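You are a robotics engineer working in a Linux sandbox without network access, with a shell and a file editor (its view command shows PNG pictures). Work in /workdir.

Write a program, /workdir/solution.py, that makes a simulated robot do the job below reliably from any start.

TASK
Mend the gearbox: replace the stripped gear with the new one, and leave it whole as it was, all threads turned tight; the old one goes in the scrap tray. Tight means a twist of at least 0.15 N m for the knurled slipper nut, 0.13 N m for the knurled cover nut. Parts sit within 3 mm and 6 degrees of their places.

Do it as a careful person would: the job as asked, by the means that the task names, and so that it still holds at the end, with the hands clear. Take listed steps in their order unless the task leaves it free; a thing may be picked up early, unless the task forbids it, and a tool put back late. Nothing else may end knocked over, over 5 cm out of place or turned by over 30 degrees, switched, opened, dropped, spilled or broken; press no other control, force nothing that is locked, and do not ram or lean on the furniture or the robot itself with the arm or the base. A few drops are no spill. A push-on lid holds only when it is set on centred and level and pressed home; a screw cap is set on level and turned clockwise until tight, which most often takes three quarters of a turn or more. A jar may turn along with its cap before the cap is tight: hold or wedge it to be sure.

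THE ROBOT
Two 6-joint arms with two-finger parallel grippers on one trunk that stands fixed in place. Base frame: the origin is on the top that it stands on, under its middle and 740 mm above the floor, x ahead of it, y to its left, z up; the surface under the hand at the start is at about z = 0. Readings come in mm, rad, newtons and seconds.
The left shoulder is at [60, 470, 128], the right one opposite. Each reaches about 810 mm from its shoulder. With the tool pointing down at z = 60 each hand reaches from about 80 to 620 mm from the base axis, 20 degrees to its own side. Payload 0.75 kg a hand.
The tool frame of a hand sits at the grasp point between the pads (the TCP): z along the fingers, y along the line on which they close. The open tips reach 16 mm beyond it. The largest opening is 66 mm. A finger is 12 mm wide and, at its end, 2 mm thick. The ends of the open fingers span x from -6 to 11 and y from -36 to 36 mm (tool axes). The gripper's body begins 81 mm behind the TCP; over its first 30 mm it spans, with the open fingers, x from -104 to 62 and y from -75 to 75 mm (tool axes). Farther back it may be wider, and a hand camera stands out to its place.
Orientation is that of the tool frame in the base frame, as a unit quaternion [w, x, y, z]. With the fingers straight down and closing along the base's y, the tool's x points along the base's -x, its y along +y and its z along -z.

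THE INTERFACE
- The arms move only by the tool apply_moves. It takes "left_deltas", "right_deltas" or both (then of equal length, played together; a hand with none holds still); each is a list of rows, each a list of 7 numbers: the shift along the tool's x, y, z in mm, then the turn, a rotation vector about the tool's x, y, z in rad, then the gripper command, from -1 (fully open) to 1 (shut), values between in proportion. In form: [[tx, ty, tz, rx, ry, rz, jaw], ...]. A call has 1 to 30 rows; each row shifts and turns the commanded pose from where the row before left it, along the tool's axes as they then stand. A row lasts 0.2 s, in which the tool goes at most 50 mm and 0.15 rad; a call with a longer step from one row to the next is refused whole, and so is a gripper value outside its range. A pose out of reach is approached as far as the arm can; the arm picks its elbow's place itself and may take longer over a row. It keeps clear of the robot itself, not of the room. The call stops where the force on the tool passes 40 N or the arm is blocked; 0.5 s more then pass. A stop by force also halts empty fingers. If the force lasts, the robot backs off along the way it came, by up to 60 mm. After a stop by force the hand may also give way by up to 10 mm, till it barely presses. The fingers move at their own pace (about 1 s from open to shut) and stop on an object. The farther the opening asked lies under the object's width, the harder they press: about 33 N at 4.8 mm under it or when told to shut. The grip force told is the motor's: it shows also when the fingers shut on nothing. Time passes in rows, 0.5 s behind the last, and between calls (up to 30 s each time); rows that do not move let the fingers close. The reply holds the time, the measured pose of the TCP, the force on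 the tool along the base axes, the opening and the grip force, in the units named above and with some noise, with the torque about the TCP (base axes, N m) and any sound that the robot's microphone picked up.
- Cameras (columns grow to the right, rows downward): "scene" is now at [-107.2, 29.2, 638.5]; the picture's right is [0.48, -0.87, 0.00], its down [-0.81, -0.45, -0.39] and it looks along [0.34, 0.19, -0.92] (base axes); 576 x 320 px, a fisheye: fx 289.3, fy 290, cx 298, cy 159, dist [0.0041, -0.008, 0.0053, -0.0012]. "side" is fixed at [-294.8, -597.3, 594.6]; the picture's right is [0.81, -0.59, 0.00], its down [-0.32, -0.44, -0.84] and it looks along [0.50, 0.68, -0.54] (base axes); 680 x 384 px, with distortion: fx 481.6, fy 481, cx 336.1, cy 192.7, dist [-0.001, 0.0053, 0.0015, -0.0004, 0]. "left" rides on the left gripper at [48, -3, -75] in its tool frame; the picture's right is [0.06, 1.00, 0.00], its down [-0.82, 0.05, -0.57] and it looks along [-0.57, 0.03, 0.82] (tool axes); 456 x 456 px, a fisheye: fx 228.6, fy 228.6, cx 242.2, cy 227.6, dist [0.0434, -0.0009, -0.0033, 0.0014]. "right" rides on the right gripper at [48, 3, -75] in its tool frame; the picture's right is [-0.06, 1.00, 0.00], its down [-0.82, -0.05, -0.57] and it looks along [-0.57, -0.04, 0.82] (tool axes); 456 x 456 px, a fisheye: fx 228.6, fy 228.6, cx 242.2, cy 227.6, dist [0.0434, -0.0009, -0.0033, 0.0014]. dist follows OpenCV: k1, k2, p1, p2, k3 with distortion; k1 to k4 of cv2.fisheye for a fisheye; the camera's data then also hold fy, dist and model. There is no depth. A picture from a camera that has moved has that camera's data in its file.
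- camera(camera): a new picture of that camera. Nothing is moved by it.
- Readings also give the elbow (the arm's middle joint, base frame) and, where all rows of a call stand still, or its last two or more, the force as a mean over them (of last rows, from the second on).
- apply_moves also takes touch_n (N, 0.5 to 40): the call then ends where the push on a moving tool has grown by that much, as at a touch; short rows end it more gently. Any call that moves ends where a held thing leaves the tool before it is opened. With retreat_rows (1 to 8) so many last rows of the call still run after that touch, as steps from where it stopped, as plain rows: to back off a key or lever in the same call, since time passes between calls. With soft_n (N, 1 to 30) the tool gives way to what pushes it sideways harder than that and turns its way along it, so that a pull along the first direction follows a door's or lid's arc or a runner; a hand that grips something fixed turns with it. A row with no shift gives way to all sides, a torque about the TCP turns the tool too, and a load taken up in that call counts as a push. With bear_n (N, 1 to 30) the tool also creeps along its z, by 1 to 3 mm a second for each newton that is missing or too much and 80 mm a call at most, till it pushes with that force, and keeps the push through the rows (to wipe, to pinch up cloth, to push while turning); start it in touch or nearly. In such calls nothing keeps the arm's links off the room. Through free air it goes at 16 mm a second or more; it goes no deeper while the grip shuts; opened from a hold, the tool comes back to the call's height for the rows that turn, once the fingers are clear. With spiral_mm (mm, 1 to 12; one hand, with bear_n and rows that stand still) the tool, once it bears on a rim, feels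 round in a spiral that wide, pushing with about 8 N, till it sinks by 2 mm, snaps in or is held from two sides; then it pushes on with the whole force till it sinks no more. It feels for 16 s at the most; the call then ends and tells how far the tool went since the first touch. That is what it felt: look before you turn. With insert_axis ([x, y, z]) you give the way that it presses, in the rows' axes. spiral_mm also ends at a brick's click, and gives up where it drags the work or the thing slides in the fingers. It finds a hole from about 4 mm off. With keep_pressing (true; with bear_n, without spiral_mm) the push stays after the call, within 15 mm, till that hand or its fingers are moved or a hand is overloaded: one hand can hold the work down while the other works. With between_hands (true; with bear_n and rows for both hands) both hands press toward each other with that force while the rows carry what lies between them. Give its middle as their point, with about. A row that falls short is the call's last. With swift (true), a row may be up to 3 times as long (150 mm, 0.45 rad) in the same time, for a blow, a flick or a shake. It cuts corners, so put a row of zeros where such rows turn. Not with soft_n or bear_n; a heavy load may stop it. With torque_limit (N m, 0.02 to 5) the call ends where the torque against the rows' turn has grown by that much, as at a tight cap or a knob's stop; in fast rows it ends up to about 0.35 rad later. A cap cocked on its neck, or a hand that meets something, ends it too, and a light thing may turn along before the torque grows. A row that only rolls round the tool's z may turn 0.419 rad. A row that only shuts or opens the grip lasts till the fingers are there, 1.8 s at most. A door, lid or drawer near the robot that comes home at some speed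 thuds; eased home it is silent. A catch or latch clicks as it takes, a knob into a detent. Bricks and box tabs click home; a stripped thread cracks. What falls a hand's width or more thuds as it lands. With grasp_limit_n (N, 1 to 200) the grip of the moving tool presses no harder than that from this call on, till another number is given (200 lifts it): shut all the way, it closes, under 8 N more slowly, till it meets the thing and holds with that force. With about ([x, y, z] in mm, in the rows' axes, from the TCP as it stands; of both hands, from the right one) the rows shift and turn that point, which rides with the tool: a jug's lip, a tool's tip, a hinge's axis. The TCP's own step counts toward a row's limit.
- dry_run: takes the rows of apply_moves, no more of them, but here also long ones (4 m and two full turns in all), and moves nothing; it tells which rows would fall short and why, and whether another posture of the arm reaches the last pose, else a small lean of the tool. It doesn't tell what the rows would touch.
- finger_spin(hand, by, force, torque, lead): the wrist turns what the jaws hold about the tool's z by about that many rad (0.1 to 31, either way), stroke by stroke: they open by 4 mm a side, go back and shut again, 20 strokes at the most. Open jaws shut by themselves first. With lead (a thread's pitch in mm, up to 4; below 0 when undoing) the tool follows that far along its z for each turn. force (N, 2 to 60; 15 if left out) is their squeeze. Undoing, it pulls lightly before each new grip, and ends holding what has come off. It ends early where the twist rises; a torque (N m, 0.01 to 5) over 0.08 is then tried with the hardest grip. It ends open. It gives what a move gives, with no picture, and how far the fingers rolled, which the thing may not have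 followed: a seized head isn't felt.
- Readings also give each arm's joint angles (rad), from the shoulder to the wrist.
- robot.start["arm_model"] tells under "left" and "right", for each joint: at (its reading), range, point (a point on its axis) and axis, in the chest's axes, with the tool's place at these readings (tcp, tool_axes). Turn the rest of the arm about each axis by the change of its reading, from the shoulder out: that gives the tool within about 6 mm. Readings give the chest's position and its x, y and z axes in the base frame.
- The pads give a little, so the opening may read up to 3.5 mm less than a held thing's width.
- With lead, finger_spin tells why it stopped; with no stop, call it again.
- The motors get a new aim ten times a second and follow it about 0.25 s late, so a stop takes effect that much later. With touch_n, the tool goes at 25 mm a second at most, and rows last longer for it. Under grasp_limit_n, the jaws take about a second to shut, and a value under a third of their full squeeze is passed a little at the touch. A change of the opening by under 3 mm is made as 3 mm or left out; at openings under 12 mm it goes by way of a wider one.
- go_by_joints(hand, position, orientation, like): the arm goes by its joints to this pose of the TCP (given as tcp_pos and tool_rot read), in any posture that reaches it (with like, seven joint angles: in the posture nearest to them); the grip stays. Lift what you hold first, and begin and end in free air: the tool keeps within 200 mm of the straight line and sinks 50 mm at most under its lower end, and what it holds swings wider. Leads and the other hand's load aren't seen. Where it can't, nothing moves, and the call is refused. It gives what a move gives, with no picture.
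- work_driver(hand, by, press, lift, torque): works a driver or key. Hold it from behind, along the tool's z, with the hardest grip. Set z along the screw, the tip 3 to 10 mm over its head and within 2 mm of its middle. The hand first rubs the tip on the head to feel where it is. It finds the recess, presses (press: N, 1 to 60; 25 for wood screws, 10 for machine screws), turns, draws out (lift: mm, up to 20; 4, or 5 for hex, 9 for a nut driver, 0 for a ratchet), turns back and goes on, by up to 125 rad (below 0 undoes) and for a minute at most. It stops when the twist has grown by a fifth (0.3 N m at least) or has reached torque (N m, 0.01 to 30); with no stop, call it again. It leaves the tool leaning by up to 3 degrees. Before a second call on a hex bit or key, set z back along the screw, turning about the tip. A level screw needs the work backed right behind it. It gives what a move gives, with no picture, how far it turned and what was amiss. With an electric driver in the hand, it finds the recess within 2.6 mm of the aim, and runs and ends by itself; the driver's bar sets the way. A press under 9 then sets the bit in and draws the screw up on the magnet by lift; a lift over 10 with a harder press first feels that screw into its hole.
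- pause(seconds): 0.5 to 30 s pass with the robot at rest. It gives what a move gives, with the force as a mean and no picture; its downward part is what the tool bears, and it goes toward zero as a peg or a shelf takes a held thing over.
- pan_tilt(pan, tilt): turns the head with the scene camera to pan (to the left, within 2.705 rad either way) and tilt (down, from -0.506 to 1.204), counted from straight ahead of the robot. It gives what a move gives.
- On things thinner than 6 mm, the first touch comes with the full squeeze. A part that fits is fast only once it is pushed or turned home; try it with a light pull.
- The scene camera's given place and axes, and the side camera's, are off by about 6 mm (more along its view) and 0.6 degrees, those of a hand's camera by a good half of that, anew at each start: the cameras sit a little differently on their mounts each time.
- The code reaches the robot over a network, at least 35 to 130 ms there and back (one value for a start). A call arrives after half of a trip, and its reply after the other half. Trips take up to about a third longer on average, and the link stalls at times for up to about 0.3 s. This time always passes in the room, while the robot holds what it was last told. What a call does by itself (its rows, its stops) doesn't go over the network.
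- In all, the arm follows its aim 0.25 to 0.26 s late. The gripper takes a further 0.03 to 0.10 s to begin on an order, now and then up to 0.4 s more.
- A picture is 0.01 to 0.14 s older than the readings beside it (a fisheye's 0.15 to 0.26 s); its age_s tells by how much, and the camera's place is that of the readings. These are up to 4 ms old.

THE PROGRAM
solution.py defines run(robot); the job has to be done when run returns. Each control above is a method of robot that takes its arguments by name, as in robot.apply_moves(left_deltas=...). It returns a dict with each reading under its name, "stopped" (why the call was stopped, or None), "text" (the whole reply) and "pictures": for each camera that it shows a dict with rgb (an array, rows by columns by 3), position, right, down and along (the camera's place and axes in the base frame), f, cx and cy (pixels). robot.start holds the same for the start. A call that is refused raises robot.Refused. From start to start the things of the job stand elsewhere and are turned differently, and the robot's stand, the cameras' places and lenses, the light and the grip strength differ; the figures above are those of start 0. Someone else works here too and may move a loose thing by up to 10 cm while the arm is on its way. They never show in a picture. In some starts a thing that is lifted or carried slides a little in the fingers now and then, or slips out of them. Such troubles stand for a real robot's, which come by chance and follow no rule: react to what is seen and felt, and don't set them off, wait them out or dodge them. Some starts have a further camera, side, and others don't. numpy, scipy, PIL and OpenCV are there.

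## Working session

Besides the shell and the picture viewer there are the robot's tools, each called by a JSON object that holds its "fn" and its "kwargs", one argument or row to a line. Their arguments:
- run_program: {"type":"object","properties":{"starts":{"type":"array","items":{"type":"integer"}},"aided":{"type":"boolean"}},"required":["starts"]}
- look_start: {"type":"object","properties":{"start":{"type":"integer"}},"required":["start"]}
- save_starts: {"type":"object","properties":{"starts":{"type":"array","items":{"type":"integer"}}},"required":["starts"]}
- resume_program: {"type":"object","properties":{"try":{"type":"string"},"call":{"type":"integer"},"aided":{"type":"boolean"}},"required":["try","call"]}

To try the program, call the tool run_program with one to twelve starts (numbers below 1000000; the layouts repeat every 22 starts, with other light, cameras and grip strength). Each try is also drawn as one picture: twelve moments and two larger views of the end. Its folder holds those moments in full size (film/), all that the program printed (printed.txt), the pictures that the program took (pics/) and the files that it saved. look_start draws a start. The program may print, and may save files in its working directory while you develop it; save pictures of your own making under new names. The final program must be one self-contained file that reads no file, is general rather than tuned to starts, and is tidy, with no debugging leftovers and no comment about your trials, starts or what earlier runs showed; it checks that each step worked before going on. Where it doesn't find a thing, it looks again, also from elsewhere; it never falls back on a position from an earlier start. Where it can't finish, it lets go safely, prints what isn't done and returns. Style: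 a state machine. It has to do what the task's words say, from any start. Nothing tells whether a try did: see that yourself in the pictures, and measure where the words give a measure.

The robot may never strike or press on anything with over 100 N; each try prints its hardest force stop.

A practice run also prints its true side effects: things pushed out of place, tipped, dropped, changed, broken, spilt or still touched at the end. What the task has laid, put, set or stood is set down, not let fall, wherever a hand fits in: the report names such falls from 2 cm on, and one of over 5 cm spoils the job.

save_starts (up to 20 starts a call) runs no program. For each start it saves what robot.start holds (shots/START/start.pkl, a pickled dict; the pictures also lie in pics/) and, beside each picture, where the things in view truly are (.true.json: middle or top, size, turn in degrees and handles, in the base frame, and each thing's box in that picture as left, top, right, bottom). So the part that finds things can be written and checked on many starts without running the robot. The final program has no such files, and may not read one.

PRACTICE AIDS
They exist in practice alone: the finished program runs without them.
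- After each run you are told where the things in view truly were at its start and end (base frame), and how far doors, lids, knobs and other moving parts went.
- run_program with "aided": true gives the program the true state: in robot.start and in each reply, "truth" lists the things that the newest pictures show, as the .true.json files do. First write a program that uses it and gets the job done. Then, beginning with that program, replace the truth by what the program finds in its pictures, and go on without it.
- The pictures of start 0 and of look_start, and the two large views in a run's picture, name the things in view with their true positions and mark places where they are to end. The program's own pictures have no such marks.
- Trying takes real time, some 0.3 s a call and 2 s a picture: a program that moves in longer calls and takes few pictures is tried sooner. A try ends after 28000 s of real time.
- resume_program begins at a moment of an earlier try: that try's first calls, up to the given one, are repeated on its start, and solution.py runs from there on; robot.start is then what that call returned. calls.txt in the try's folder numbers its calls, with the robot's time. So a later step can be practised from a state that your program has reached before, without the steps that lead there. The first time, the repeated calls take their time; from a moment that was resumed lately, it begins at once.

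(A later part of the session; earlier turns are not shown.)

```bash
cd /workdir/dev; cat src/70_job.py
```

```text
# ---------------------------------------------------------------- the job

HEAD_POSES = [(0, 1.1), (0.45, 1.1), (-0.45, 1.1), (0, 0.85)]
SIDE_VIEWS = [(150, 0.6, 0), (110, -0.9, 0)]        # height, yaw toward the arm's own side, lean
GEARBOX_VIEWS = [(200, -1.2, 0), (175, 0, 0.25), (175, 1.2, 0), (175, 2.3, 0), (168, 0.5, -0.25), (168, -0.6, 0)]
WORK_HEIGHT = 100.0     # the gearbox is fitted about a point this high, where its place matters
RUNNING_GRIP = 20
FIRM_TWIST = 0.25
MOST_FAILURES, MOST_STEPS = 4, 200


class Job:
    """The state machine. Each state is a method that gives the name of the next."""

    def __init__(self, robot):
        self.robot = robot
        self.arms = [Arm(robot, side) for side in ('left', 'right')]
        self.parts = make_parts()
        self.old_gear, self.new_gear = self.parts[-2:]
        self.new_gear.where = 'lost'
        self.bench = Bench(self.arms, self.parts)
        self.scene_bias = None      # what the scene camera's places are off by
        self.arm = self.part = self.goal = self.trouble = None
        self.failures = Counter()

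    def run(self, state='survey'):
        for _ in range(MOST_STEPS):
            if state is None:
                return
            try:
                state = getattr(self, state)()
            except (Trouble, self.robot.Refused) as trouble:
                step = state.replace('_', ' '), self.part and self.part.name
                print(f'{step[0]} ({step[1] or "all"}): {trouble}')
                self.trouble = trouble
                self.failures[step] += 1
                state = 'give_up' if self.failures[step] > MOST_FAILURES else 'recover'
        self.give_up()

    # -- moving about

    def use(self, arm):
        """Work with this arm; the other gets out of its way."""
        if self.arm not in (None, arm):
            self.travel(self.arm.rest)
        self.arm = arm
        return arm

    def held_part(self):
        return next((part for part in self.parts if part.where == 'held'), None)

    def travel(self, target):
        part = self.held_part()
        height = TRAVEL_HEIGHT if part is None else max(TRAVEL_HEIGHT, part.clear + part.pinch[0] + 3)
        self.arm.follow(self.bench.route(self.arm, target, height, part))

    def rise(self, by):
        """Straight up and slowly, from where the hand may be touching something."""
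        self.arm.move(self.arm.at_height(self.arm.pose.p[2] + by), step=5, free=False)

    # -- looking

    def in_the_way(self, but=None):
        """What may hide a thing from the hand's camera."""
        things = self.bench.mounted(but) + [(FITTINGS, self.bench.places['gearbox'])] + self.bench.tall()
        part = self.held_part()
        return things + ([(part.model, self.arm.pose * part.held)] if part not in (None, but) else [])

    def overview(self):
        """The large things as the scene camera sees them, from the first head pose that shows them all."""
        models = {**THINGS, 'gearbox': self.bench.gearbox_model()}
        for pan, tilt in HEAD_POSES:
            self.robot.pan_tilt(pan=pan, tilt=tilt)
            time.sleep(0.3)
            try:
                return find_things(Shot(self.robot.camera(camera='scene')['pictures']['scene']), models)
            except Trouble as trouble:
                self.trouble = trouble
        raise self.trouble

    def sight_gearbox(self, shot, part=None):
        """Note where the gearbox stands, by its case and by the part on it that is to be gripped."""
        box = self.bench.places['gearbox']
        on_it = placed(part.model, part.x, part.seat + part.rise) if part and not part.askew else []
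        guesses = turns(Pose.upright(*box.p[:2], WORK_HEIGHT, box.yaw), 8, 2)
        fit = locate(shot, placed(CASE + on_it, 0, -WORK_HEIGHT), guesses, 20,
                     [4, 4, 0.3, 0.3 * DEG, 0.3 * DEG, 2 * DEG], self.in_the_way(on_it and part))
        if fit.share < 0.4 or fit.good < 15:
            raise Moved('the gearbox is not where it was')
        self.bench.places['gearbox'] = Pose.upright(*(fit.pose.p - UP * WORK_HEIGHT), fit.pose.yaw)

    def sight_tray(self, shot):
        fit = locate(shot, TRAY, turns(self.bench.places['tray'], 6, 2), 20,
                     [5, 5, 1, 0.3 * DEG, 0.3 * DEG, 3 * DEG], self.in_the_way())
        if fit.share < 0.5 or fit.good < 15:
            raise Moved('the tray is not where it was')
        self.bench.places['tray'] = Pose.upright(*fit.pose.p[:2], 0, fit.pose.yaw)

    def match_loose(self, shot, part, guess, shift):
        """The fit of a part that stands within the shift of a pose, or None."""
        others = self.in_the_way() + [(CASE, self.bench.places['gearbox'])]
        spread = [4, 4, part.radius ** 2 / 1000, 0.002, 0.002, 0.002 if part.round else 0.06]
        fit = locate(shot, part.model, turns(guess, 0 if part.round else 9, 3), shift, spread, others)
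        return fit if part.shows_in(fit, 0.55) else None

    def sight_loose(self, part, shift):
        fit = self.match_loose(self.arm.look(), part, part.pose, shift)
        if fit is None:
            part.where = 'lost'
            raise Trouble('it is not where it was')
        part.pose = Pose.upright(*fit.pose.p[:2], part.pose.p[2], fit.pose.yaw)

    def sight_held(self, shot, part):
        """Note how the part sits in the fingers now. One that has tipped or slid down is askew."""
        self.check_grip(part)
        hand = self.arm.pose
        guesses, spread = [hand * part.held], [2, 2, 0.1, 0.02, 0.02, 0.002]
        if not part.round:
            guesses = [turned for slid, swing in product((0, 4), angles(15, 2.5))
                       for turned in turns(hand * Pose((0, 0, slid), rot((0, swing, 0))) * part.held, 6, 2)]
            spread = [2, 2, 1.5, 0.04, 0.04, 0.04]
        fit = locate(shot, part.model, guesses, 4, spread)
        if fit.share < 0.45:
            part.askew = True
            return
        seen = hand.inv() * part.levelled(fit.pose)
        if part.round and self.goal == 'gearbox' and (seen.p - part.held.p)[0] > 0.8:
            self.failures['slide', part.name] += 1
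            part.askew |= self.failures['slide', part.name] < 3
        part.held, part.askew = seen, part.askew or fit.pose.tilt > 5 * DEG

    def seen_rise(self, shot, part):
        """How far over its seat the part shows on the gearbox, or None if it doesn't."""
        others, spread = self.in_the_way(part), [0.7, 0.7, 2, 0.01, 0.01, 0.01]
        fits = [Fit(shot, part.model, self.bench.mount(part, part.seat + rise), spread, others, (3, 2, 2))
                for rise in (0, 3, 6, 10)]
        fit = max(fits, key=lambda fit: fit.good - fit.count / 2)
        return fit.pose.p[2] - self.bench.mount(part, part.seat).p[2] if part.shows_in(fit, 0.55) else None

    # -- gripping

    def check_grip(self, part):
        if abs(self.arm.gap - part.width) > 3.5:
            raise Trouble(f'the fingers are {self.arm.gap:.0f} mm apart on it')

    def grasp(self, part, target, force=FULL_GRIP):
        """Lower the open fingers round the part and shut them; round a flat one they go down till they touch.

        Gives how much higher than expected the part was felt.
        """
        arm, felt = self.arm, 0.0
        by_feel = part.pinch[0] <= part.ledge and (part.ledge or part.where == 'loose')
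        if by_feel:
            target = target.shifted(UP * (part.ledge - part.pinch[0] + 3))
        arm.move(target, step=5)
        arm.centre(target, 0.9, 6)
        if by_feel:
            self.feel_down()
            felt = arm.pose.p[2] - target.p[2] + 3
        arm.shut(force)
        self.check_grip(part)
        return felt

    def feel_down(self):
        """Lower the hand until it, or what it holds, rests on something."""
        for _ in range(4):
            if self.arm.press(5) < (4 if self.arm.borne > 8 else 1.2):
                return

    def take_hold(self, part, at, target):
        """Grasp the part that stands at a pose, and note how it sits in the fingers."""
        felt = self.grasp(part, target)
        part.held, part.where = self.arm.pose.inv() * at.shifted(UP * felt), 'held'

    def on_mount(self, part, grip, turn=0.0):
        """The fingertips' pose on the mounted part."""
        return part.grasp(self.bench.mount(part), self.bench.places['gearbox'].yaw + grip.yaw + turn, grip.lean)

    def approach(self, part, grip, turn=0.0):
        """Bring the open fingers just over the mounted part, by sight."""
        arm = self.use(grip.arm)
        arm.open(part.opening)
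        self.travel(self.on_mount(part, grip, turn).shifted(UP * (part.clear - part.seat - part.rise)))
        self.sight_gearbox(arm.look(), part)
        arm.move(self.on_mount(part, grip, turn).shifted(UP * 12), step=8)
        self.sight_gearbox(arm.look(), part)

    def lift_off(self, part):
        """Draw the held part up until it is clear of the gearbox."""
        self.rise(part.clear - self.foot(part))
        if self.foot(part) < part.clear - 7:
            part.where = 'mounted'
            raise Trouble('it is held fast')
        self.sight_held(self.arm.look(), part)

    def foot(self, part):
        """The height of the held part's foot over the table."""
        return (self.arm.pose * part.held).p[2] - self.bench.places['gearbox'].p[2]

    def comes_off(self, part):
        """Pull lightly at the nut in the fingers: does it follow, and go on following?"""
        free = self.arm.press(-7) < -1.5 and self.arm.press(-7) < -2.8
        self.check_grip(part)
        return free

    def turn_nut(self, part, angle, step=0.27, **options):
        """Turn the gripped nut, following its thread. Gives the angle made."""
        lead = part.thread.pitch / (2 * np.pi)
        rise = np.clip(part.rise + lead * angle, 0, part.free_rise) - np.clip(part.rise, 0, part.free_rise)
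        made = self.arm.turn(angle, self.bench.mount(part).p, step, rise, **options)
        part.rise = np.clip(part.rise + lead * made, 0, part.free_rise)
        return made

    def grip_anew(self, part, grip, turn, force):
        """Let go of the nut, turn the hand to the start of the next stroke and grip again."""
        arm = self.arm
        arm.open(part.opening)
        arm.turn(arm.turn_to(self.on_mount(part, grip, turn)), self.bench.mount(part).p, 0.38, free=True)
        self.sight_gearbox(arm.look(), part)
        self.grasp(part, self.on_mount(part, grip, turn), force)

    def pass_gate(self, part, gate):
        """Try the held part at the gate's offsets until it sinks through."""
        arm, grip = self.arm, part.grip
        for x, y, twist in gate.offsets:
            box = self.bench.places['gearbox']
            if gate.loose:
                above = self.bench.mount(part, gate.z + 3) * Pose.upright(x, y, 0, twist)
                target = part.carried(above, box.yaw + grip.yaw)
                arm.move(target, step=4)
                arm.centre(target, 0.6, 6)
            else:
                self.slide(part, gate.z + 3)
                arm.turn(twist, self.bench.mount(part).p, 0.02)
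            self.push_down(part, gate.z - gate.sink)
            self.check_grip(part)
            if self.foot(part) < gate.z - gate.sink:
                return
            self.rise(gate.z + 4 - self.foot(part))
        part.askew = True
        raise Trouble('it does not go on')

    def push_down(self, part, z):
        """Press the held part down softly, till it stops or its foot is well under a height."""
        for presses in range(5):
            made = self.arm.press(min(7, self.foot(part) - part.seat - part.rise + 3))
            if presses and made < 1 or self.foot(part) < z - 3:
                return

    def slide(self, part, z):
        """Lower the held part along the shaft in stages, so that a snag is noticed early."""
        for _ in range(6):
            before = self.foot(part)
            by = min(14, before - z)
            if by < 2:
                return
            self.arm.move(self.arm.pose.shifted(-UP * by), step=4, free=False)
            if by > 6 and before - self.foot(part) < by / 3:
                part.askew = True
                raise Trouble('it sticks on the shaft')

    # -- the states

    def survey(self):
        """Find the large things, and calibrate each arm and its camera against them."""
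        bench = self.bench
        for arm in self.arms:
            arm.move(arm.at_height(290), arm.at_height(290, Pose([arm.pose.p[0], *arm.rest.p[1:]], arm.rest.R)),
                     arm.rest)
        self.arm = None
        rough = self.overview()
        bench.places = dict(rough)
        survey = Survey(self.arms, {name: rough[name] for name in THINGS}, THINGS)
        for arm in self.arms:
            self.use(arm)
            fingers = []
            for gap in (30, WIDEST):
                arm.open(gap)
                fingers.append((arm.look(), arm.gap))
            arm.mount = fit_fingers(fingers, arm.mount)
            own = max(('board', 'tray'), key=lambda name: arm.sign * rough[name].p[1])
            seen = 0
            for name, views in ((own, SIDE_VIEWS), ('gearbox', GEARBOX_VIEWS)):
                for z, yaw, lean in views:
                    self.travel(bench.viewpoint(arm, bench.places[name].p, z, arm.sign * yaw, lean))
                    seen += survey.add(arm, arm.look())
                    bench.places.update(survey.places)
            if seen < 5:
                raise Trouble(f'the {arm.side} camera shows too little')
        survey.refine()
        if survey.refine() > 0.6:
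            raise Trouble('the views do not agree')
        self.scene_bias = np.mean([survey.places[name].p - rough[name].p for name in THINGS], 0)
        bench.places.update(survey.places, leaflet=rough['leaflet'].shifted(self.scene_bias))
        self.new_gear.pose = bench.places['board'].shifted(UP * BOARD_TOP)
        return 'decide'

    def look_round(self):
        """See with the scene camera where the large things stand now."""
        self.travel(self.arm.rest)
        for name, pose in self.overview().items():
            pose, known = pose.shifted(self.scene_bias), self.bench.places[name]
            if length(pose.p - known.p) > 10 or abs(np.sin(pose.yaw - known.yaw)) > 0.1:
                self.bench.places[name] = pose
        return 'decide'

    def decide(self):
        """Choose the part that is next, where it has to go, and the step that brings it on."""
        old = self.old_gear
        missing = [part for part in self.parts[::-1] if part is not old
                   and (part.where != 'mounted' or part.askew or part.thread and not part.tight)]
        if old.where == 'mounted':
            part = self.held_part() or next(part for part in self.parts if part.where == 'mounted')
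            self.goal = 'tray' if part is old else 'table'
        elif old.where != 'loose' or not self.bench.in_tray(old.pose):
            part, self.goal = old, 'tray'
        elif missing:
            part, self.goal = missing[0], 'gearbox'
        else:
            self.part = None
            return 'inspect'
        lost = [part for part in self.parts if part.where == 'lost']
        self.part = part = lost[0] if lost and part.where != 'held' else part
        if part.where == 'lost':
            return 'find'
        if part.where == 'loose':
            return 'pick_up'
        if part.where == 'held':
            return 'put_on' if self.goal == 'gearbox' and not (part.onward or part.askew) else 'set_down'
        if self.goal == 'gearbox' and not part.askew:
            return 'screw_on'
        return 'unscrew' if part.thread else 'take_off'

    def unscrew(self):
        part = self.part
        part.grip, part.onward = self.bench.plan(part, 'table', self.arm)
        part.tight, grip = False, part.grip
        self.approach(part, grip, -grip.span)
        self.grasp(part, self.on_mount(part, grip, -grip.span))
        turned = self.turn_nut(part, grip.span)
        while part.rise < part.free_rise or not self.comes_off(part):
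            if turned > 2 * np.pi * (part.thread.turns + 3):
                raise Trouble('it does not come off')
            self.grip_anew(part, grip, -grip.span, FULL_GRIP if turned < 3 else RUNNING_GRIP)
            turned += self.turn_nut(part, grip.span)
        self.arm.shut()
        part.held, part.where = part.grasp(Pose(), 0, grip.lean).inv(), 'held'
        self.lift_off(part)
        return 'decide'

    def take_off(self):
        part = self.part
        part.grip, part.onward = self.bench.plan(part, 'tray' if self.goal == 'tray' else 'table', self.arm)
        self.approach(part, part.grip)
        self.take_hold(part, self.bench.mount(part), self.on_mount(part, part.grip))
        self.lift_off(part)
        return 'decide'

    def set_down(self):
        """Lay the held part in the tray or on a free spot of the table."""
        part, arm, bench, grip = self.part, self.arm, self.bench, self.part.grip
        scrap = self.goal == 'tray' and not part.onward
        spot = bench.in_the_tray() if scrap else bench.free_spot(part, [grip, part.onward or grip])
        yaw = spot and bench.table_yaw(part, spot, grip)
        if yaw is None:
            part.onward = None if part.onward else grip
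            raise Trouble('there is no room for it')
        self.travel(part.carried(spot.shifted(UP * (130 if scrap else 25)), yaw))
        shot = arm.look()
        self.sight_held(shot, part)
        if scrap:
            self.sight_tray(shot)
            spot = bench.in_the_tray()
            arm.move(part.carried(spot.shifted(UP * 45), yaw))
        arm.move(part.carried(spot.shifted(UP * (11 if part.askew else 6)), yaw), step=6)
        self.feel_down()
        at = arm.pose * part.held
        if at.p[2] > spot.p[2] + 7 and not part.askew:
            bench.shunned.append(spot)
            raise Trouble('something lies under it')
        arm.open(part.opening)
        part.where, part.pose, part.askew = 'loose', Pose.upright(*at.p[:2], spot.p[2], at.yaw), False
        self.rise(28)
        self.sight_loose(part, 9)
        return 'decide'

    def find(self):
        """Look for a lost part on the gearbox and round the place where it was last, from several sides."""
        part, bench, last = self.part, self.bench, self.part.pose.p
        arms = sorted(self.arms, key=lambda arm: length(last - arm.shoulder))
        for arm, yaw in product(arms, (0, 1.6, -1.6)):
            self.use(arm).open(WIDEST)
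            back = rot(UP * (arm.bearing(last) + yaw))[:, 0] * 45
            try:
                self.travel(bench.viewpoint(arm, last - back, 150, yaw))
            except Trouble:
                continue
            shot = arm.look()
            if length((last - bench.mount(part).p)[:2]) < 40:
                self.sight_gearbox(shot)
                rise = self.seen_rise(shot, part)
                if rise is not None:
                    part.where, part.askew = 'mounted', rise > 2 and not part.thread
                    part.rise = part.free_rise if part.thread else rise * part.askew
                    return 'decide'
            fits = [self.match_loose(shot, part, guess, 3) for guess in self.candidates(shot, part, last)]
            fits = [fit for fit in fits if fit and fit.share > 0.62 and not bench.taken(fit.pose.p)]
            if fits:
                pose = max(fits, key=lambda fit: fit.good).pose
                part.where, part.askew = 'loose', False
                part.pose = Pose.upright(*pose.p[:2], bench.support(pose.p)[1], pose.yaw)
                return 'decide'
        raise Moved('it is nowhere to be seen')

    def candidates(self, shot, part, near):
        """Poses round a point at which the picture has edges like the part's."""
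        guesses = [Pose.upright(x, y, self.bench.support((x, y))[1])
                   for x, y in near[:2] + np.mgrid[-120:121:40, -120:121:40].reshape(2, -1).T]
        if not part.round:
            guesses = [turned for guess in guesses for turned in turns(guess, 180, 10)]
        found = search(shot, part.model, guesses, 20, 2.5, self.in_the_way(), count=10)
        return [Pose([*pose.p[:2], self.bench.support(pose.p)[1]], pose.R) for pose in found]

    def pick_up(self):
        part = self.part
        part.grip, part.onward = self.bench.plan(part, self.goal, self.arm)
        arm, lean = self.use(part.grip.arm), part.grip.lean
        yaw = self.bench.table_yaw(part, part.pose, part.grip)

        def target():
            return part.grasp(part.pose, yaw if part.round else part.pose.yaw + part.grip.yaw, lean)
        arm.open(part.opening)
        self.travel(target().shifted(UP * 45))
        self.sight_loose(part, 12)
        arm.move(target().shifted(UP * 14), step=7)
        self.sight_loose(part, 3)
        self.take_hold(part, part.pose, target())
        self.rise(22)
        self.sight_held(arm.look(), part)
        return 'decide'

    def put_on(self):
        part, arm, bench, grip = self.part, self.arm, self.bench, self.part.grip

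        def above(z):
            return part.carried(bench.mount(part, z), bench.places['gearbox'].yaw + grip.yaw)
        part.rise = part.free_rise
        self.travel(above(part.clear))
        for z in (None, part.gates[0].z + 9):
            if z:
                arm.move(above(z), step=5)
            shot = arm.look()
            self.sight_held(shot, part)
            self.sight_gearbox(shot)
            if part.askew:
                raise Trouble('it sits askew in the fingers')
        for gate in part.gates:
            self.pass_gate(part, gate)
        if part.thread:
            self.turn_nut(part, -grip.span)
        else:
            self.slide(part, part.seat + 3)
            self.push_down(part, part.seat)
            if self.foot(part) > part.seat + 3:
                part.askew = True
                raise Trouble('it does not go down to its seat')
        part.where = 'mounted'
        if part.thread:
            return 'screw_on'
        arm.open(part.opening)
        self.rise(part.pinch[1] + 10)
        shot = arm.look()
        self.sight_gearbox(shot)
        self.check_seated(shot, part)
        return 'decide'

    def check_seated(self, shot, part):
        rise = self.seen_rise(shot, part)
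        if rise is not None and rise > (3.5 if part.thread else 7.5):
            part.askew, part.rise = True, rise
            raise Trouble(f'it sits {rise:.0f} mm too high')

    def screw_on(self):
        """Run the nut down with a light grip, and tighten it with the full one."""
        part = self.part
        if self.arm.jaw < 1:
            part.grip = self.bench.plan(part, 'table', self.arm)[0]
            self.approach(part, part.grip)
        grip, arm, turned = part.grip, self.arm, 0.0
        while not part.tight:
            if turned > 2 * np.pi * (part.thread.turns + 3):
                part.askew = True
                raise Trouble('it does not get tight')
            self.grip_anew(part, grip, 0, RUNNING_GRIP)
            turned -= self.turn_nut(part, -grip.span, torque_limit=0.08)
            if arm.stalled or turned > 2 * np.pi * (part.thread.turns + 0.5):
                part.tight = self.tighten(part)
                turned += 1
        arm.open(part.opening)
        part.rise = 0.0
        self.rise(20)
        shot = arm.look()
        self.sight_gearbox(shot)
        self.check_seated(shot, part)
        return 'decide'

    def tighten(self, part):
        """Turn the nut on in short strokes till it is firm or the fingers slip round it. Tells whether it is tight."""
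        best, loaded = 0.0, 0
        for _ in range(3):
            self.grip_anew(part, part.grip, 0, FULL_GRIP)
            twists = [0.0, 0.0]
            for twist in self.arm.wring(0.65, self.bench.mount(part).p):
                twists.append(twist)
                best = max(best, np.mean(twists[-3:]))
                loaded += best > 0.1
                if best > FIRM_TWIST:
                    return True
                if self.arm.gap < part.width - 2:
                    break
            if not 0 < loaded < 20:
                break
        return loaded >= 20 and best > part.thread.tight

    def inspect(self):
        """See that the old gear still lies in the tray."""
        self.part, bench = self.old_gear, self.bench
        arm = self.use(min(self.arms, key=lambda arm: length(self.part.pose.p - arm.shoulder)))
        arm.open(WIDEST)
        self.travel(bench.viewpoint(arm, self.part.pose.p, 90))
        self.sight_tray(arm.look())
        self.sight_loose(self.part, 12)
        return 'finish' if bench.in_tray(self.part.pose) else 'decide'

    def finish(self):
        self.travel(self.arm.rest)
        print('The gear is replaced, both nuts are tight and the old gear lies in the scrap tray.')

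    def recover(self):
        """Get the hand clear after a failed step, and note whether it still has its part."""
        arm, part = self.arm, self.held_part()
        if self.scene_bias is None:
            return 'survey'
        if part:
            arm.shut()
            if abs(arm.gap - part.width) > 3.5:
                part.where, part.pose = 'lost', arm.pose * part.held
        if self.held_part():
            self.rise(max(0, part.clear - self.foot(part)))
        else:
            arm.open(self.part.opening if self.part else WIDEST)
            self.rise(max(0, TRAVEL_HEIGHT - arm.pose.p[2]))
        return 'look_round' if isinstance(self.trouble, Moved) else 'decide'

    def give_up(self):
        """Lay down what is held, take the hands away and tell what is left."""
        steps = [self.recover, lambda: self.held_part() and self.set_down(), lambda: self.travel(self.arm.rest)]
        self.part, self.goal = self.held_part() or self.part, 'table'
        for step in steps if self.scene_bias is not None else []:
            try:
                step()
            except (Trouble, self.robot.Refused) as trouble:
                print(trouble)
        old = self.old_gear
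        if old.where != 'loose' or not self.bench.in_tray(old.pose):
            print('Not done: the stripped gear is not in the scrap tray.')
        for part in self.parts:
            if part is not old and (part.where != 'mounted' or part.askew or part.thread and not part.tight):
                print(f'Not done: the {part.name} is not {"tight" if part.thread else "in place"}.')


def run(robot):
    Job(robot).run()
```

```bash
cd /workdir/dev; cat src/50_survey.py; cat t_centre.py; cat r35.py; cat build.sh harness.py inject.py x3.py; ls; ls ../runs | tail -30
```

```text
# ---------------------------------------------------------------- finding the things

def find_things(shot, models):
    """Rough poses of the tray, the board, the gearbox and the leaflet from a scene picture."""
    def find(name, guesses, shift, share, model=None):
        model, fits = model or models[name], []
        for rough in search(shot, model, guesses, shift, 7, count=4):
            start = search(shot, model, turns(rough, 6, 1.5), 9, 3)[0]
            fits.append(Fit(shot, model, start, [6, 6, 3, 0.01, 0.01, 0.06], reaches=(4, 2.5, 2)))
        fit = max(fits, key=lambda fit: fit.good)
        if fit.share < share or fit.good < 25:
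            raise Trouble(f'the {name} is not in view')
        return Pose.upright(*fit.pose.p[:2], 0, fit.pose.yaw)

    table = [pose for x in (150, 380) for y in (-300, -100, 100, 300) for pose in turns(Pose((x, y, 0)), 90, 9)]
    tray, board = find('tray', table, 119, 0.6), find('board', table, 119, 0.6)
    row = tray.p - board.p
    row = Pose.upright(*(board.p + row / 2)[:2], 0, np.arctan2(row[1], row[0]))
    behind = row * Pose((0, 245, 0))
    easel = [Easel(from_behind=behind.inv()(shot.camera.p)[1] > 0)]
    return {'tray': tray, 'board': board, 'gearbox': find('gearbox', turns(row, 180, 6), 126, 0.45),
            'leaflet': find('leaflet', turns(behind, 27, 3), 140, 0.4, easel)}


# ---------------------------------------------------------------- calibration

class Survey:
    """Finds the arms' joint offsets and the fixed things' places from many hand pictures."""

    def __init__(self, arms, places, models):
        self.arms, self.places, self.models = arms, places, models
        self.first = dict(places)
        self.views = []

    def add(self, arm, shot):
        rough = sum(view[0] is arm for view in self.views) < 2
        self.views.append((arm, arm.q.copy(), shot, {}))
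        for name, model in self.models.items():
            guess = self.places[name]
            others = [(self.models[n], self.places[n]) for n in self.models if n != name]
            if len(Edges(shot, model, guess, others).points) < 30:
                continue
            start = search(shot, model, turns(guess, 9 if rough else 5, 1.5), 45 if rough else 18, 3, others)[0]
            fit = Fit(shot, model, start, [6, 6, 12] + [4 * DEG] * 3, others, (8, 5, 3, 2))
            if fit.share > 0.55 and fit.good > 22:
                self.views[-1][3][name] = fit.edges
        self.solve()
        return bool(self.views[-1][3])

    def refine(self):
        for arm, q, shot, seen in self.views:
            shot.camera = arm.pose_at(q) * arm.mount
            for name in seen:
                others = [(self.models[n], self.places[n]) for n in self.models if n != name]
                seen[name] = Edges(shot, self.models[name], self.places[name], others).match(3)
        return self.solve()

    def solve(self):
        names = list(self.places)

        def unpack(x):
            offsets = {arm: x[6 * i:6 * i + 6] / 100 for i, arm in enumerate(self.arms)}
            rest = x[6 * len(self.arms):].reshape(-1, 3)
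            return offsets, {name: self.first[name].nudged(np.array([dx, dy, 0, 0, 0, turn / 100]))
                             for name, (dx, dy, turn) in zip(names, rest)}

        def misses(x):
            offsets, places = unpack(x)
            parts = [x / prior]
            for arm, q, _, seen in self.views:
                back = (arm.chain(q + offsets[arm])[0] * TIP * arm.mount).inv()
                parts += [edges.misses(back * places[name]) * edges.weights / 3 for name, edges in seen.items()]
            return np.concatenate(parts)

        prior = np.array([3, 3, 3, 10, 10, 10] * len(self.arms) + [30, 30, 15] * len(names), float)
        x = np.concatenate([arm.offset * 100 for arm in self.arms]
                           + [self.first[n].step_to(self.places[n])[[0, 1, 5]] * (1, 1, 100) for n in names])
        result = least_squares(misses, x, loss='soft_l1', f_scale=0.4, max_nfev=12)
        offsets, places = unpack(result.x)
        self.places.update(places)
        for arm in self.arms:
            arm.offset = offsets[arm]
        return 3 * np.median(np.abs(result.fun[len(x):])) if len(result.fun) > len(x) else np.inf
exec(open('lib.py').read())
class R: pass
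r = R(); r.start = pickle.load(open('/workdir/shots/0/start.pkl', 'rb')); rng = np.random.default_rng(0)
class SArm(Arm):
    def send(s, aims, **o):
        s.calls += 1
        for a in aims:
            sag, band = s.friction(s.q); rest = a + s.drift - sag + s.bias; band = band * s.k * np.exp(rng.normal(0, .18, 6))
            s.q = np.clip(s.q, rest - band, rest + band); s.aim = a
        s.drift = s.drift + rng.normal(0, 2e-4, 6); return True
    def follow(s, path, free=True, **o):
        send = s.send; r = Arm.follow(s, path, free, **o); return r
def make(cls):
    class C(cls, SArm):
        def follow(s, path, free=True, **o):
            sent = []; old = s.send
            def send(aims, **o): r = old(aims, **o); sent.append(s.aim.copy()); return r
            s.send = send; r = Arm.follow(s, path, free, **o); del s.send
            s.drift = s.drift + sent[-1] - s.aim; return r
    return C
class Old:
    def go(s, t, w): Arm.centre(s, t, w, 6)
def new(stick, otol, drop, tries=6):
    class New:
        def go(self, target, across):
            height = 1.2 if across > .7 else 2
            weight = 1 / np.array([across, across, height] + [otol] * 3)
            for _ in range(tries):
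                at, J = self.jacobian(self.q + self.offset); miss = at.step_to(target)
                if length(miss[:2]) < across and abs(miss[2]) < height and length(miss[3:]) < 0.014: return
                A = J * weight[:, None]; gains = np.linalg.norm(A, axis=0); slip = np.array(stick)
                for _ in range(2):
                    step = np.linalg.solve(A.T @ A + np.diag((slip * gains) ** 2), A.T @ (miss * weight))
                    slip = np.where(np.abs(step) * gains < drop, 1e3, slip)
                self.follow([self.q + step])
    return New
for name, cls in (('old', Old), ('new.5', new([.1, .5, .15, .1, .1, .1], .012, .4)), ('new.35', new([.1, .35, .15, .1, .1, .1], .012, .4)), ('new.35 o.008', new([.1, .35, .1, .1, .1, .1], .008, .4)), ('new.35 o.02', new([.1, .35, .1, .1, .1, .1], .02, .4)), ('new.35 d.25', new([.1, .35, .1, .1, .1, .1], .012, .25))):
  for w in (.9, .6):
    out = ''
    for p, lean in (((146, 41, 125), 12), ((200, -20, 90), 0), ((280, -250, 5), 0)):
        rng = np.random.default_rng(1); M = []
        for i in range(150):
            a = make(cls)(r, 'right'); t = Pose(p, grip_axes(a.bearing(p) + (0 if lean else rng.uniform(-2, 2)), -lean * DEG)); a.calls = 0
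            a.k = np.exp(rng.normal(.05, .25, 6)); a.bias = rng.normal(0, 1, 6) * np.array([.5, 3, 2, .7, .7, .5]) / 1000; a.drift = np.zeros(6)
            a.q = a.solve(t.shifted(UP * 12 + rng.normal(0, 2, 3))); a.aim = a.q.copy()
            a.move(t, step=5); a.go(t, w); m = a.pose.step_to(t); M.append([length(m[:2]), abs(m[2]), length(m[3:]) / DEG, a.calls - 1])
        M = np.array(M); out += f' | q{a.q[2]:.1f} xy {np.percentile(M[:, 0], 95):.1f} z {np.percentile(M[:, 1], 95):.1f} {M[:, 1].max():.1f} o {np.percentile(M[:, 2], 95):.1f} n {M[:, 3].mean():.1f}'
    print(f'{name:13}', w, out)
exec(open('lib.py').read())
J = undump('/workdir/runs/039_start35/ck/0672_set_down.pkl'); b, arm, part = J.bench, J.arm, J.part
print(part.grip[1:], arm.pose.p, b.places['leaflet'].p, b.places['leaflet'].yaw / DEG)
spot = b.in_the_tray(); yaw = b.table_yaw(part, spot, part.grip); target = part.carried(spot.shifted(UP * 130), yaw); print(yaw / DEG, arm.pose.yaw / DEG, arm.roll(arm.pose), arm.roll(target))
points = np.vstack([hand_points(arm.gap), part.held(outline_points(part))]); away = b.places['leaflet'].R[:, 1] * -60
for z, detour in product((155, 200, 250, 295), (False, True)):
    ends = [arm.at_height(max(z, arm.pose.p[2] - 60)), arm.at_height(max(z, target.p[2]), target)]
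    if detour:
        between = (ends[0].p + ends[1].p) / 2 + away; ends.insert(1, Pose(between, grip_axes(arm.bearing(between) + arm.roll(target))))
    poses = arm.line(ends + [target], 30); c = min(clearance(pose(points), b.tall()) for pose in poses)
    try: path = arm.track(poses); l = np.round([clearance(arm.links(q), b.tall()[:1]) for q in path])
    except Trouble as e: l = e, np.round([arm.spare(p) for p in poses])
    print(z, detour, round(c), [round(e.p[2]) for e in ends], l)
#!/bin/bash
# build.sh extra files...
cd /workdir/dev; cat src/*.py "$@" > /workdir/solution.py


# ---- development harness
import glob, sys, traceback
TN = {'cover nut': 'knurled cover nut', 'cover': 'clutch cover', 'slipper nut': 'knurled slipper nut', 'collar': 'spring collar', 'spring': 'slipper spring'}
H = type('H', (), dict(fits=[], tag='', job=None, f=None, notes=[]))
def L(*a):
    print(f'{H.robot.n:4d}', *a, file=H.f, flush=True)
def now(): return next(r['time'] for _, _, r in H.robot.log[::-1] if 'time' in r)
def r1(v): return '[' + ' '.join(f'{x:.1f}' for x in np.ravel(v)) + ']'
def tru(name):
    t = H.robot.truth.get(TN.get(name, name))
    return f"T{[round(v) for v in t['centre'][:2]]} y{t['yaw']:.0f} t{t.get('tilt')} z{t.get('foot_top_z')}" if t else ''
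def wrapm(cls, name, after, before=None):
    old = getattr(cls, name)
    def new(s, *a, **k):
        tag, H.tag = H.tag, name; n0 = len(H.fits); b = before(s, *a, **k) if before else None
        try: r = old(s, *a, **k)
        except Exception as e:
            L('    !', name, e, [(f['good'], f['count']) for f in H.fits[n0:]][:8]); raise
        finally: H.tag = tag
        try: after(s, r, b, H.fits[n0:], *a, **k)
        except Exception as e: L('    LOGERR', name, repr(e))
        return r
    setattr(cls, name, new)
_Fit = Fit.__init__
def _fit(s, shot, model, guess, spread, others=(), reaches=(6, 4, 2.5, 2)):
    _Fit(s, shot, model, guess, spread, others, reaches)
    if hasattr(shot, 'n'): H.fits.append(dict(n=shot.n, side=shot.side, gap=shot.gap, mount=shot.mount, q=shot.q, tag=H.tag, camera=shot.camera, model=model, guess=guess, spread=spread, others=others, reaches=reaches, pose=s.pose, good=s.good, count=s.count, part=H.job.part and H.job.part.name, truth=dict(H.robot.truth)))
Fit.__init__ = _fit
def _look(a, shot, b, fits):
    shot.n, shot.side, shot.gap, shot.mount, shot.q = H.robot.n, a.side, a.gap, a.mount, a.q.copy()
wrapm(Arm, 'look', _look)
gc = lambda fits: ' '.join(f"{f['good']}/{f['count']}" for f in fits)
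D6 = np.array([1, 1, 1, 57.3, 57.3, 57.3])
wrapm(Job, 'sight_gearbox', lambda s, r, b, f, *a: L('    box', gc(f), r1((b.step_to(s.bench.places['gearbox']) * D6)[[0, 1, 5]]), f"z{s.bench.places['gearbox'].p[2]:.1f}", tru('gearbox case')[:18]), lambda s, *a: s.bench.places['gearbox'])
wrapm(Job, 'sight_tray', lambda s, r, b, f, *a: L('    tray', gc(f), r1((b.step_to(s.bench.places['tray']) * D6)[[0, 1, 5]])), lambda s, *a: s.bench.places['tray'])
wrapm(Job, 'sight_loose', lambda s, r, b, f, p, sh: L('    loose', gc(f), r1((b.step_to(p.pose) * D6)[[0, 1, 5]]), r1(p.pose.p), tru(p.name)), lambda s, p, sh: p.pose)
wrapm(Job, 'sight_held', lambda s, r, b, f, sh, p: L('    held', gc(f), r1(b.step_to(p.held)[:3]), r1(p.held.p), f"tilt {max(f, key=lambda f: f['good'])['pose'].tilt / DEG:.1f} gap {s.arm.gap} foot {s.foot(p):.1f}", 'ASKEW' * bool(p.askew), tru(p.name)), lambda s, sh, p: p.held)
wrapm(Job, 'seen_rise', lambda s, r, b, f, sh, p: L('    rise', gc(f), r if r is None else round(r, 1), tru(p.name)))
wrapm(Job, 'turn_nut', lambda s, r, b, f, p, a, *x, **k: L(f'    turn {r:.2f} rise {p.rise:.2f} twist {s.arm.twist:.2f} gap {s.arm.gap} grip {s.arm.reply[s.arm.side + "_finger_force"]}', s.arm.reply[s.arm.side + '_force'], 'stall' * bool(s.arm.stalled)))
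wrapm(Job, 'grasp', lambda s, r, b, f, p, t, *a: L('    grasp felt', round(r, 1), 'miss', r1((t.step_to(s.arm.pose) * D6)), 'gap', s.arm.gap, s.arm.reply[s.arm.side + '_finger_force']))
_wring = Arm.wring
def _w(a, *x):
    out = []
    try:
        for t in _wring(a, *x): out.append(t); yield t
    finally:
        L('    wring', np.round(out, 2), 'gap', a.gap); H.best = max([H.best] + list(np.convolve([0, 0] + out, np.ones(3) / 3, 'valid')))
Arm.wring = _w; H.best = 0
def _tg(s, r, b, f, p):
    L('    tighten', r, round(H.best, 3), tru(p.name), tru('gearbox case')); H.notes.append(f'{p.name[:3]} {H.best:.2f}'); H.best = 0
wrapm(Job, 'tighten', _tg)
def _press(a, r, b, f, d):
    p = H.job.held_part(); x = ''
    if p: x = f'foot {H.job.foot(p):.1f} off ' + r1((a.pose * p.held).p[:2] - H.job.bench.mount(p).p[:2])
    L(f'    press {d:.1f} -> {r:.1f}', x, a.reply[a.side + '_force'])
wrapm(Arm, 'press', _press)
def _tint(s, r, b, f, ch, t):
    if H.job.ck[0] == 'find' and not r: return
    e = s.edges; seen = e.shot.colour((e.found - e.normals * (3 + e.slack[:, None]))[s.backed & (e.channels == ch)]); t = np.array(t)
    L('      tint', seen, round(off_tint(seen, t), 3))
wrapm(Fit, 'has_tint', _tint)
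wrapm(Survey, 'add', lambda s, r, b, f, a, sh: L('    view', a.side, gc(f), r1(a.offset / DEG)))
wrapm(Survey, 'refine', lambda s, r, b, f: L('    refine', round(r, 2), [r1(a.offset / DEG) for a in s.arms]))
def _state(name):
    old = getattr(Job, name)
    def new(s):
        if name != 'decide':
            p = s.part; L(f'== {name}', p and p.name, f't={now():.0f}')
            if not H.depth:
                s.ck = (name, H.robot.n); os.makedirs('ck', exist_ok=True)
                for a in s.arms: a.reply = {k: v for k, v in a.reply.items() if k != 'pictures'}
                tr_, s.trouble = s.trouble, (Moved('x') if isinstance(s.trouble, Moved) else None)
                dump(s, f'ck/{H.robot.n:04d}_{name}.pkl'); s.trouble = tr_
        H.depth += 1
        try: return old(s)
        except Trouble as e: L('  TROUBLE', e); raise
        finally:
            H.depth -= 1; p = s.part
            if name in ('unscrew', 'take_off', 'pick_up') and p.grip: L('    grip', p.grip.arm.side, r1([p.grip.yaw / DEG, p.grip.lean / DEG, p.grip.span]), 'onward', bool(p.onward))
            if name == 'survey' and H.robot.truth:
                for k, n, dx in (('gearbox', 'gearbox case', 3), ('board', 'ribbed board', 0), ('tray', 'scrap tray', 0), ('leaflet', 'leaflet', 0)):
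                    if n in H.robot.truth and k in s.bench.places: L('   ', k, r1((tpose(H.robot.truth[n], dx).step_to(s.bench.places[k]) * D6)[[0, 1, 5]]))
            if name != 'decide':
                dump(H.fits, 'fits.pkl')
                if name in STOP_AFTER or (name, p and p.name) in STOP_AFTER: raise SystemExit
    setattr(Job, name, new)
STOP_AFTER = ()
for _n in 'survey look_round decide unscrew take_off set_down find pick_up put_on screw_on inspect finish recover give_up'.split(): _state(_n)
def run(robot):
    H.robot = robot = Proxy(robot); H.f = open('log.txt', 'w'); H.depth = 0; state = 'survey'; t0 = time.process_time()
    if robot.start['time'] > 0:
        H.job = job = undump(RESUME, robot); state, robot.n = job.ck
        for a in job.arms: a.read(robot.start)
        fresh = {p.name: p for p in make_parts()}
        for p in job.parts:
            for k in ('model', 'width', 'pinch', 'ledge', 'face', 'seat', 'tint', 'gates', 'thread'): setattr(p, k, getattr(fresh[p.name], k))
    else: H.job = job = Job(robot)
    try: job.run(state)
    except SystemExit: pass
    except Exception: print(traceback.format_exc()[-120:]); L(traceback.format_exc())
    pickle.dump(robot.log[1:], open('calls.pkl', 'wb'))
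    print('END', robot.n, 'calls', round(now()), 's, cpu', round(time.process_time() - t0), H.notes)


# ---- development: emulated slips
import random
DROP = dict(p=1.0, left=99, states=('set_down',))
def _travel(s, target):
    part, arm = s.held_part(), s.arm
    if not hasattr(H, 'rng'): H.rng = random.Random(str(H.robot.start['left_tcp_pos']))
    if part is None or s.ck[0] not in DROP['states'] or DROP['left'] <= 0 or getattr(part, 'drops', 0) >= DROP.get('each', 1) or H.rng.random() > DROP['p']: return _travel0(s, target)
    follow = arm.follow
    def cut(path, free=True, **o):
        k = H.rng.randrange(max(1, len(path) - 1)); H.slip = (k, 1 - 2 * (arm.gap + 8) / WIDEST); at = arm.pose_at(path[min(k, len(path) - 1)]) * part.held
        del arm.follow; follow(path[:k + 2]); H.slip = None; part.drops = getattr(part, 'drops', 0) + 1; DROP['left'] -= 1
        over = [n for n, m in (('box', (CASE[1:] + FITTINGS, s.bench.places['gearbox'])), *((n, (SLABS[n], s.bench.places[n])) for n in SLABS), *((p.name, (p.model, p.pose)) for p in s.parts if p.where == 'loose')) if min(clearance(np.array([[*at.p[:2], z]]), [m]) for z in (2, 30, 62)) < part.radius + 12]
        arm.open(part.opening); L('  DROP', part.name, f'row {k}/{len(path)} at', r1(at.p), over, tru(part.name)); H.dropped = (at, over)
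        raise Trouble('the held thing left the tool')
    arm.follow = cut
    try: _travel0(s, target)
    finally: arm.__dict__.pop('follow', None)
_travel0 = Job.travel; Job.travel = _travel; H.slip = None
_ga = Proxy.__getattr__
def _getattr(s, name):
    call = _ga(s, name)
    def new(**k):
        if name == 'apply_moves' and H.slip:
            for key in k:
                if key.endswith('deltas'): k[key] = [r[:6] + [float(np.clip(H.slip[1], -1, 1))] if i >= H.slip[0] else r for i, r in enumerate(k[key])]
        return call(**k)
    return new
Proxy.__getattr__ = _getattr

H.data = []; _find0 = Job.find
def _find(s):
    part, bench = s.part, s.bench
    if not hasattr(H, 'dropped'): return _find0(s)
    last = part.pose.p; arm = s.arm; shots = []
    def views(point, yaws, z):
        for yaw in yaws:
            arm.open(WIDEST); back = rot(UP * (arm.bearing(point) + yaw))[:, 0] * 45
            with suppress(Trouble):
                s.travel(bench.viewpoint(arm, point - back, z, yaw)); sh = arm.look()
                shots.append(dict(n=sh.n, side=sh.side, gap=sh.gap, mount=sh.mount, camera=sh.camera, z=z))
    views(last, (0, 1.6, -1.6), 160)
    t = H.robot.truth.get(TN.get(part.name, part.name)); c = np.array(t['centre'])
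    if length((c - bench.places['gearbox'].p)[:2]) > 130: views(c, (0, 1.4), 70)
    t = H.robot.truth.get(TN.get(part.name, part.name)); at, over = H.dropped
    H.data.append(dict(part=part.name, last=last, at=at, over=over, shots=shots, truth=t, all=dict(H.robot.truth), places=dict(bench.places), loose={p.name: p.pose for p in s.parts if p.where == 'loose'}, mounted=[p.name for p in s.parts if p.where == 'mounted'])); dump(H.data, 'drops.pkl')
    L('  LANDED', part.name, t['centre'], 'tilt', t.get('tilt'), t.get('foot_top_z'), 'dist', round(length((c - at.p)[:2])))
    del H.dropped
    if part is s.old_gear: raise SystemExit
    if length((c - bench.mount(part).p)[:2]) < 5 and t.get('tilt') < 10:
        part.where, part.askew = 'mounted', False; part.rise = part.free_rise if part.thread else 0
    else: part.where, part.askew, part.pose = 'loose', False, Pose.upright(*c[:2], 0, t['yaw'] * DEG)
    return 'decide'
Job.find = _find; _state('find')
Job.give_up = lambda s: None

def _pu(s): raise SystemExit
Job.pick_up = _pu
ba0.py
build.sh
cal.py
cam.py
cl.py
devlib.py
dv.py
em0.py
fg0.py
fg1.py
fit0.py
fr1.py
fr2.py
fr3.py
fr4.py
fr5.py
fr6.py
fr7.py
fr8.py
fv.py
harness.py
inject.py
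kf0.py
kin.py
lay.py
lg.sh
lib.py
m.py
ov1.py
pm0.py
pm1.py
pv.py
r35.py
rep.py
rep2.py
rep3.py
rep4.py
sheet.py
src
src_038
src_old
st0.py
t_centre.py
t_leaf.py
t_mock.py
t_plan.py
t_scene.py
t_scene2.py
t_x3.py
x1.py
x2.py
x3.py
037_start67
037_start69
037_start76
037_start78
037_start87
037_start89
038_start48
038_start49
038_start54
038_start56
038_start58
038_start65
038_start67
038_start69
038_start76
038_start78
038_start87
038_start89
039_start24
039_start28
039_start29
039_start30
039_start31
039_start35
039_start38
039_start39
039_start42
039_start44
039_start55
039_start70
```

```bash
cd /workdir/dev; cat lib.py devlib.py dv.py t_mock.py lg.sh cl.py
```

```text
import glob
_g = globals()
for _f in sorted(glob.glob('/workdir/dev/src/*.py')) + ['/workdir/dev/devlib.py']: exec(compile(open(_f).read(), _f, 'exec'), _g)


# ---- development helpers
import pickle, os, time
np.set_printoptions(linewidth=200, suppress=True, precision=2)
class Proxy:
    def __init__(s, robot):
        s.r = robot; s.start = robot.start; s.Refused = robot.Refused; s.n = 0; s.log = [('start', {}, robot.start)]; s.truth = {}; s.note(robot.start)
    def note(s, r):
        for t in r.get('truth', []) or []:
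            if 'centre' in t: s.truth[t['name']] = t
    def __getattr__(s, name):
        def call(**k):
            r = getattr(s.r, name)(**k); s.n += 1; s.note(r)
            s.log.append((name, k, {a: b for a, b in r.items() if a != 'pictures'}))
            if r.get('stopped') or 'out of reach' in r['text'] or 'sound' in r['text']: L('  !!', s.n, name, r.get('stopped'), [l for l in r['text'].split('\n') if not l.startswith(('left', 'right', 'chest', 'head', 'time'))])
            return r
        return call
class Pk(pickle.Pickler):
    def persistent_id(s, o): return 'robot' if isinstance(o, Proxy) else None
    def reducer_override(s, o):
        if isinstance(o, type) and o.__module__ == Pose.__module__: return (eval, ('__import__("builtins").CLS["%s"]' % o.__name__,))
        return NotImplemented
def dump(o, fn):
    with open(fn, 'wb') as f: Pk(f).dump(o)
def undump(fn, robot=None):
    import builtins; builtins.CLS = globals()
    class Up(pickle.Unpickler):
        def persistent_load(s, i): return robot
    return Up(open(fn, 'rb')).load()
def overlay(shot, edges, sc=2):
    im = cv2.resize(shot.rgb, None, fx=sc, fy=sc, interpolation=cv2.INTER_CUBIC)
    for e in edges:
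        for u, f, w in zip(e.pixels, e.found, e.weights):
            cv2.circle(im, tuple(((u + .5) * sc * 16 - 8).astype(int)), 17, (0, 255, 0) if w > .3 and np.linalg.norm(u - f) < .9 else (255, 0, 255), -1, cv2.LINE_AA, 4)
    return im
def saveim(fn, im): cv2.imwrite(fn, np.ascontiguousarray(im[..., ::-1]))
def tpose(t, dx=0): 
    return Pose.upright(*t['centre'][:2], 0, t['yaw'] * DEG) * Pose((dx, 0, 0))
"""dv.py run:part[:k] ... crops round the dropped part"""
exec(open('/workdir/dev/fv.py').read().split("if __name__")[0])
def drop(run, name): return next(d for d in undump(f'/workdir/runs/{run}/drops.pkl') if d['part'].startswith(name))
def around(shot, p, r, out=220, label=''):
    c = shot.project(np.array([p], float))[0]; r = r * 228 / length(shot.camera.p - p); sc = out / (2 * r)
    im = cv2.warpAffine(shot.rgb, np.array([[sc, 0, (r - c[0]) * sc], [0, sc, (r - c[1]) * sc]]), (out, out), flags=cv2.INTER_CUBIC)
    cv2.putText(im, label, (3, 12), 0, .42, (255, 255, 0), 1, cv2.LINE_AA); return im
if __name__ == '__main__':
    ims = []
    for a in sys.argv[1:]:
        run, name, *k = a.split(':'); run = '038_start' + run; d = drop(run, name.replace('_', ' '))
        s = d['shots'][int(k[0]) if k else -1]
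        ims.append(around(shot_of(run, s), np.array(d['truth']['centre'], float), 22 + 14 * (name[0] in 'pf'), label=f"{a} t{d['truth']['tilt']}"))
    grid(ims, 6)
exec(open('lib.py').read())
import json, sys, traceback
class R:
    class Refused(Exception): pass
class MArm(Arm):
    def follow(s, path, free=True, **o):
        q0 = s.q; s.q = np.array(path[-1]); s.robot.rows += len(path) + 6; J = s.robot.job; p = J.part
        for q in path:
            c = clearance(s.pose_at(q)(hand_points(s.gap)), [(LEAFLET, s.robot.places['leaflet']), (MAST, Pose())]); s.robot.near = min(s.robot.near, c)
        if o.get('torque_limit') and p.rise < 1: return False
        return True
    def press(s, d):
        J = s.robot.job; p = J.part; z = s.pose.p[2]
        if d > 0:
            if p.where != "held": d = min(d, z - p.ledge - (p.pose if p.where == "loose" else J.bench.mount(p)).p[2]); s.q = s.track([s.pose.shifted(-UP * d)])[0]; return d
            floor = p.seat + p.rise if length((s.pose.p - J.bench.mount(p).p)[:2]) < 20 else J.bench.support(s.pose.p)[1]
            d = min(d, J.foot(p) - floor)
        elif p.rise < p.free_rise - .01: d = 0
        s.borne = 0
        s.q = s.track([s.pose.shifted(-UP * d)])[0]; s.robot.rows += 8; return d
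    def centre(s, t, w, n): s.robot.rows += 10
    def open(s, g): s.gap = g; s.jaw = -1; s.robot.rows += 6
    def shut(s, f=0): s.gap = s.robot.job.part.width; s.jaw = 1; s.borne = 0; s.twist = .3; s.robot.rows += 6
    def wring(s, a, c): yield from [.3] * 16
    def look(s): s.robot.pics += 1
Arm = MArm
class MS:
    def __init__(s, a, p, m): s.places = p
    def add(s, a, sh): return True
    def refine(s): return 0
Survey = MS; fit_fingers = lambda a, b: b
class MJob(Job):
    def overview(s): return dict(s.robot.places)
    def sight_gearbox(s, sh, p=None): pass
    def sight_tray(s, sh): pass
    def sight_loose(s, p, sh): s.arm.look()
    def sight_held(s, sh, p): pass
    def seen_rise(s, sh, p): return 0
    def find(s): s.part.where, s.part.pose = 'loose', s.robot.new; return 'decide'
    def take_hold(s, p, at, t): Job.take_hold(s, p, at, t); s.robot.out += f' {p.grip.arm.side[0]}{p.grip.lean / DEG:.0f}/{p.grip.yaw / DEG:.0f}' + (f'[{p.grip.span:.1f}]' if p.thread else '')
    def set_down(s):
        r = Job.set_down(s); s.robot.out += f'({s.part.pose.p[0]:.0f},{s.part.pose.p[1]:.0f})'; return r
    def finish(s): s.travel(s.arm.rest)
for i in (map(int, sys.argv[1:]) if sys.argv[1:] else range(22)):
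    T = {t['name']: t for f in glob.glob(f'/workdir/shots/{i}/pics/*.true.json') for t in json.load(open(f))['things'] if 'centre' in t}
    r = R(); r.start = pickle.load(open(f'/workdir/shots/{i}/start.pkl', 'rb')); r.rows = r.pics = 0; r.near = 999; r.out = ''
    r.places = dict(gearbox=tpose(T['gearbox case'], 3), board=tpose(T['ribbed board']), tray=tpose(T['scrap tray']), leaflet=tpose(T['leaflet'])); r.new = Pose([*T['new gear']['centre'][:2], 6])
    t0 = time.time(); r.job = J = MJob(r); J.run()
    print(i, r.out, f'| {r.rows * .2:.0f}s {r.pics}pics near {r.near:.0f} cpu {time.time() - t0:.0f}', flush=True)
#!/bin/bash
# lg.sh run from to
awk -v a=$2 -v b=$3 '$1>=a && $1<=b' /workdir/runs/$1/log.txt | grep -v -E "${4:-NOMATCH}" | tr -s ' ' | cut -c1-${W:-150}
"""cl.py run from to: calls"""
import pickle, sys, numpy as np
c = pickle.load(open(f'/workdir/runs/{sys.argv[1]}/calls.pkl', 'rb'))
for a, b in zip(sys.argv[2::2], sys.argv[3::2]):
  for i in range(int(a), int(b) + 1):
    n, k, r = c[i - 1]
    if n != 'apply_moves': print(i, n); continue
    key = next(x for x in k if x.endswith('deltas')); s = key[:-7]; d = np.array(k[key])
    print(i, s[0], len(d), np.round(d[:, :3].sum(0), 1), 'jaw', round(d[-1, 6], 1), r[s + '_tcp_pos'], 'F', r[s + '_force'], 'gap', r[s + '_finger_gap'], 'q', [r[s + '_joint angles'][j] for j in (0, 1, 3, 4, 5)], (r['stopped'] or '')[:18])
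```

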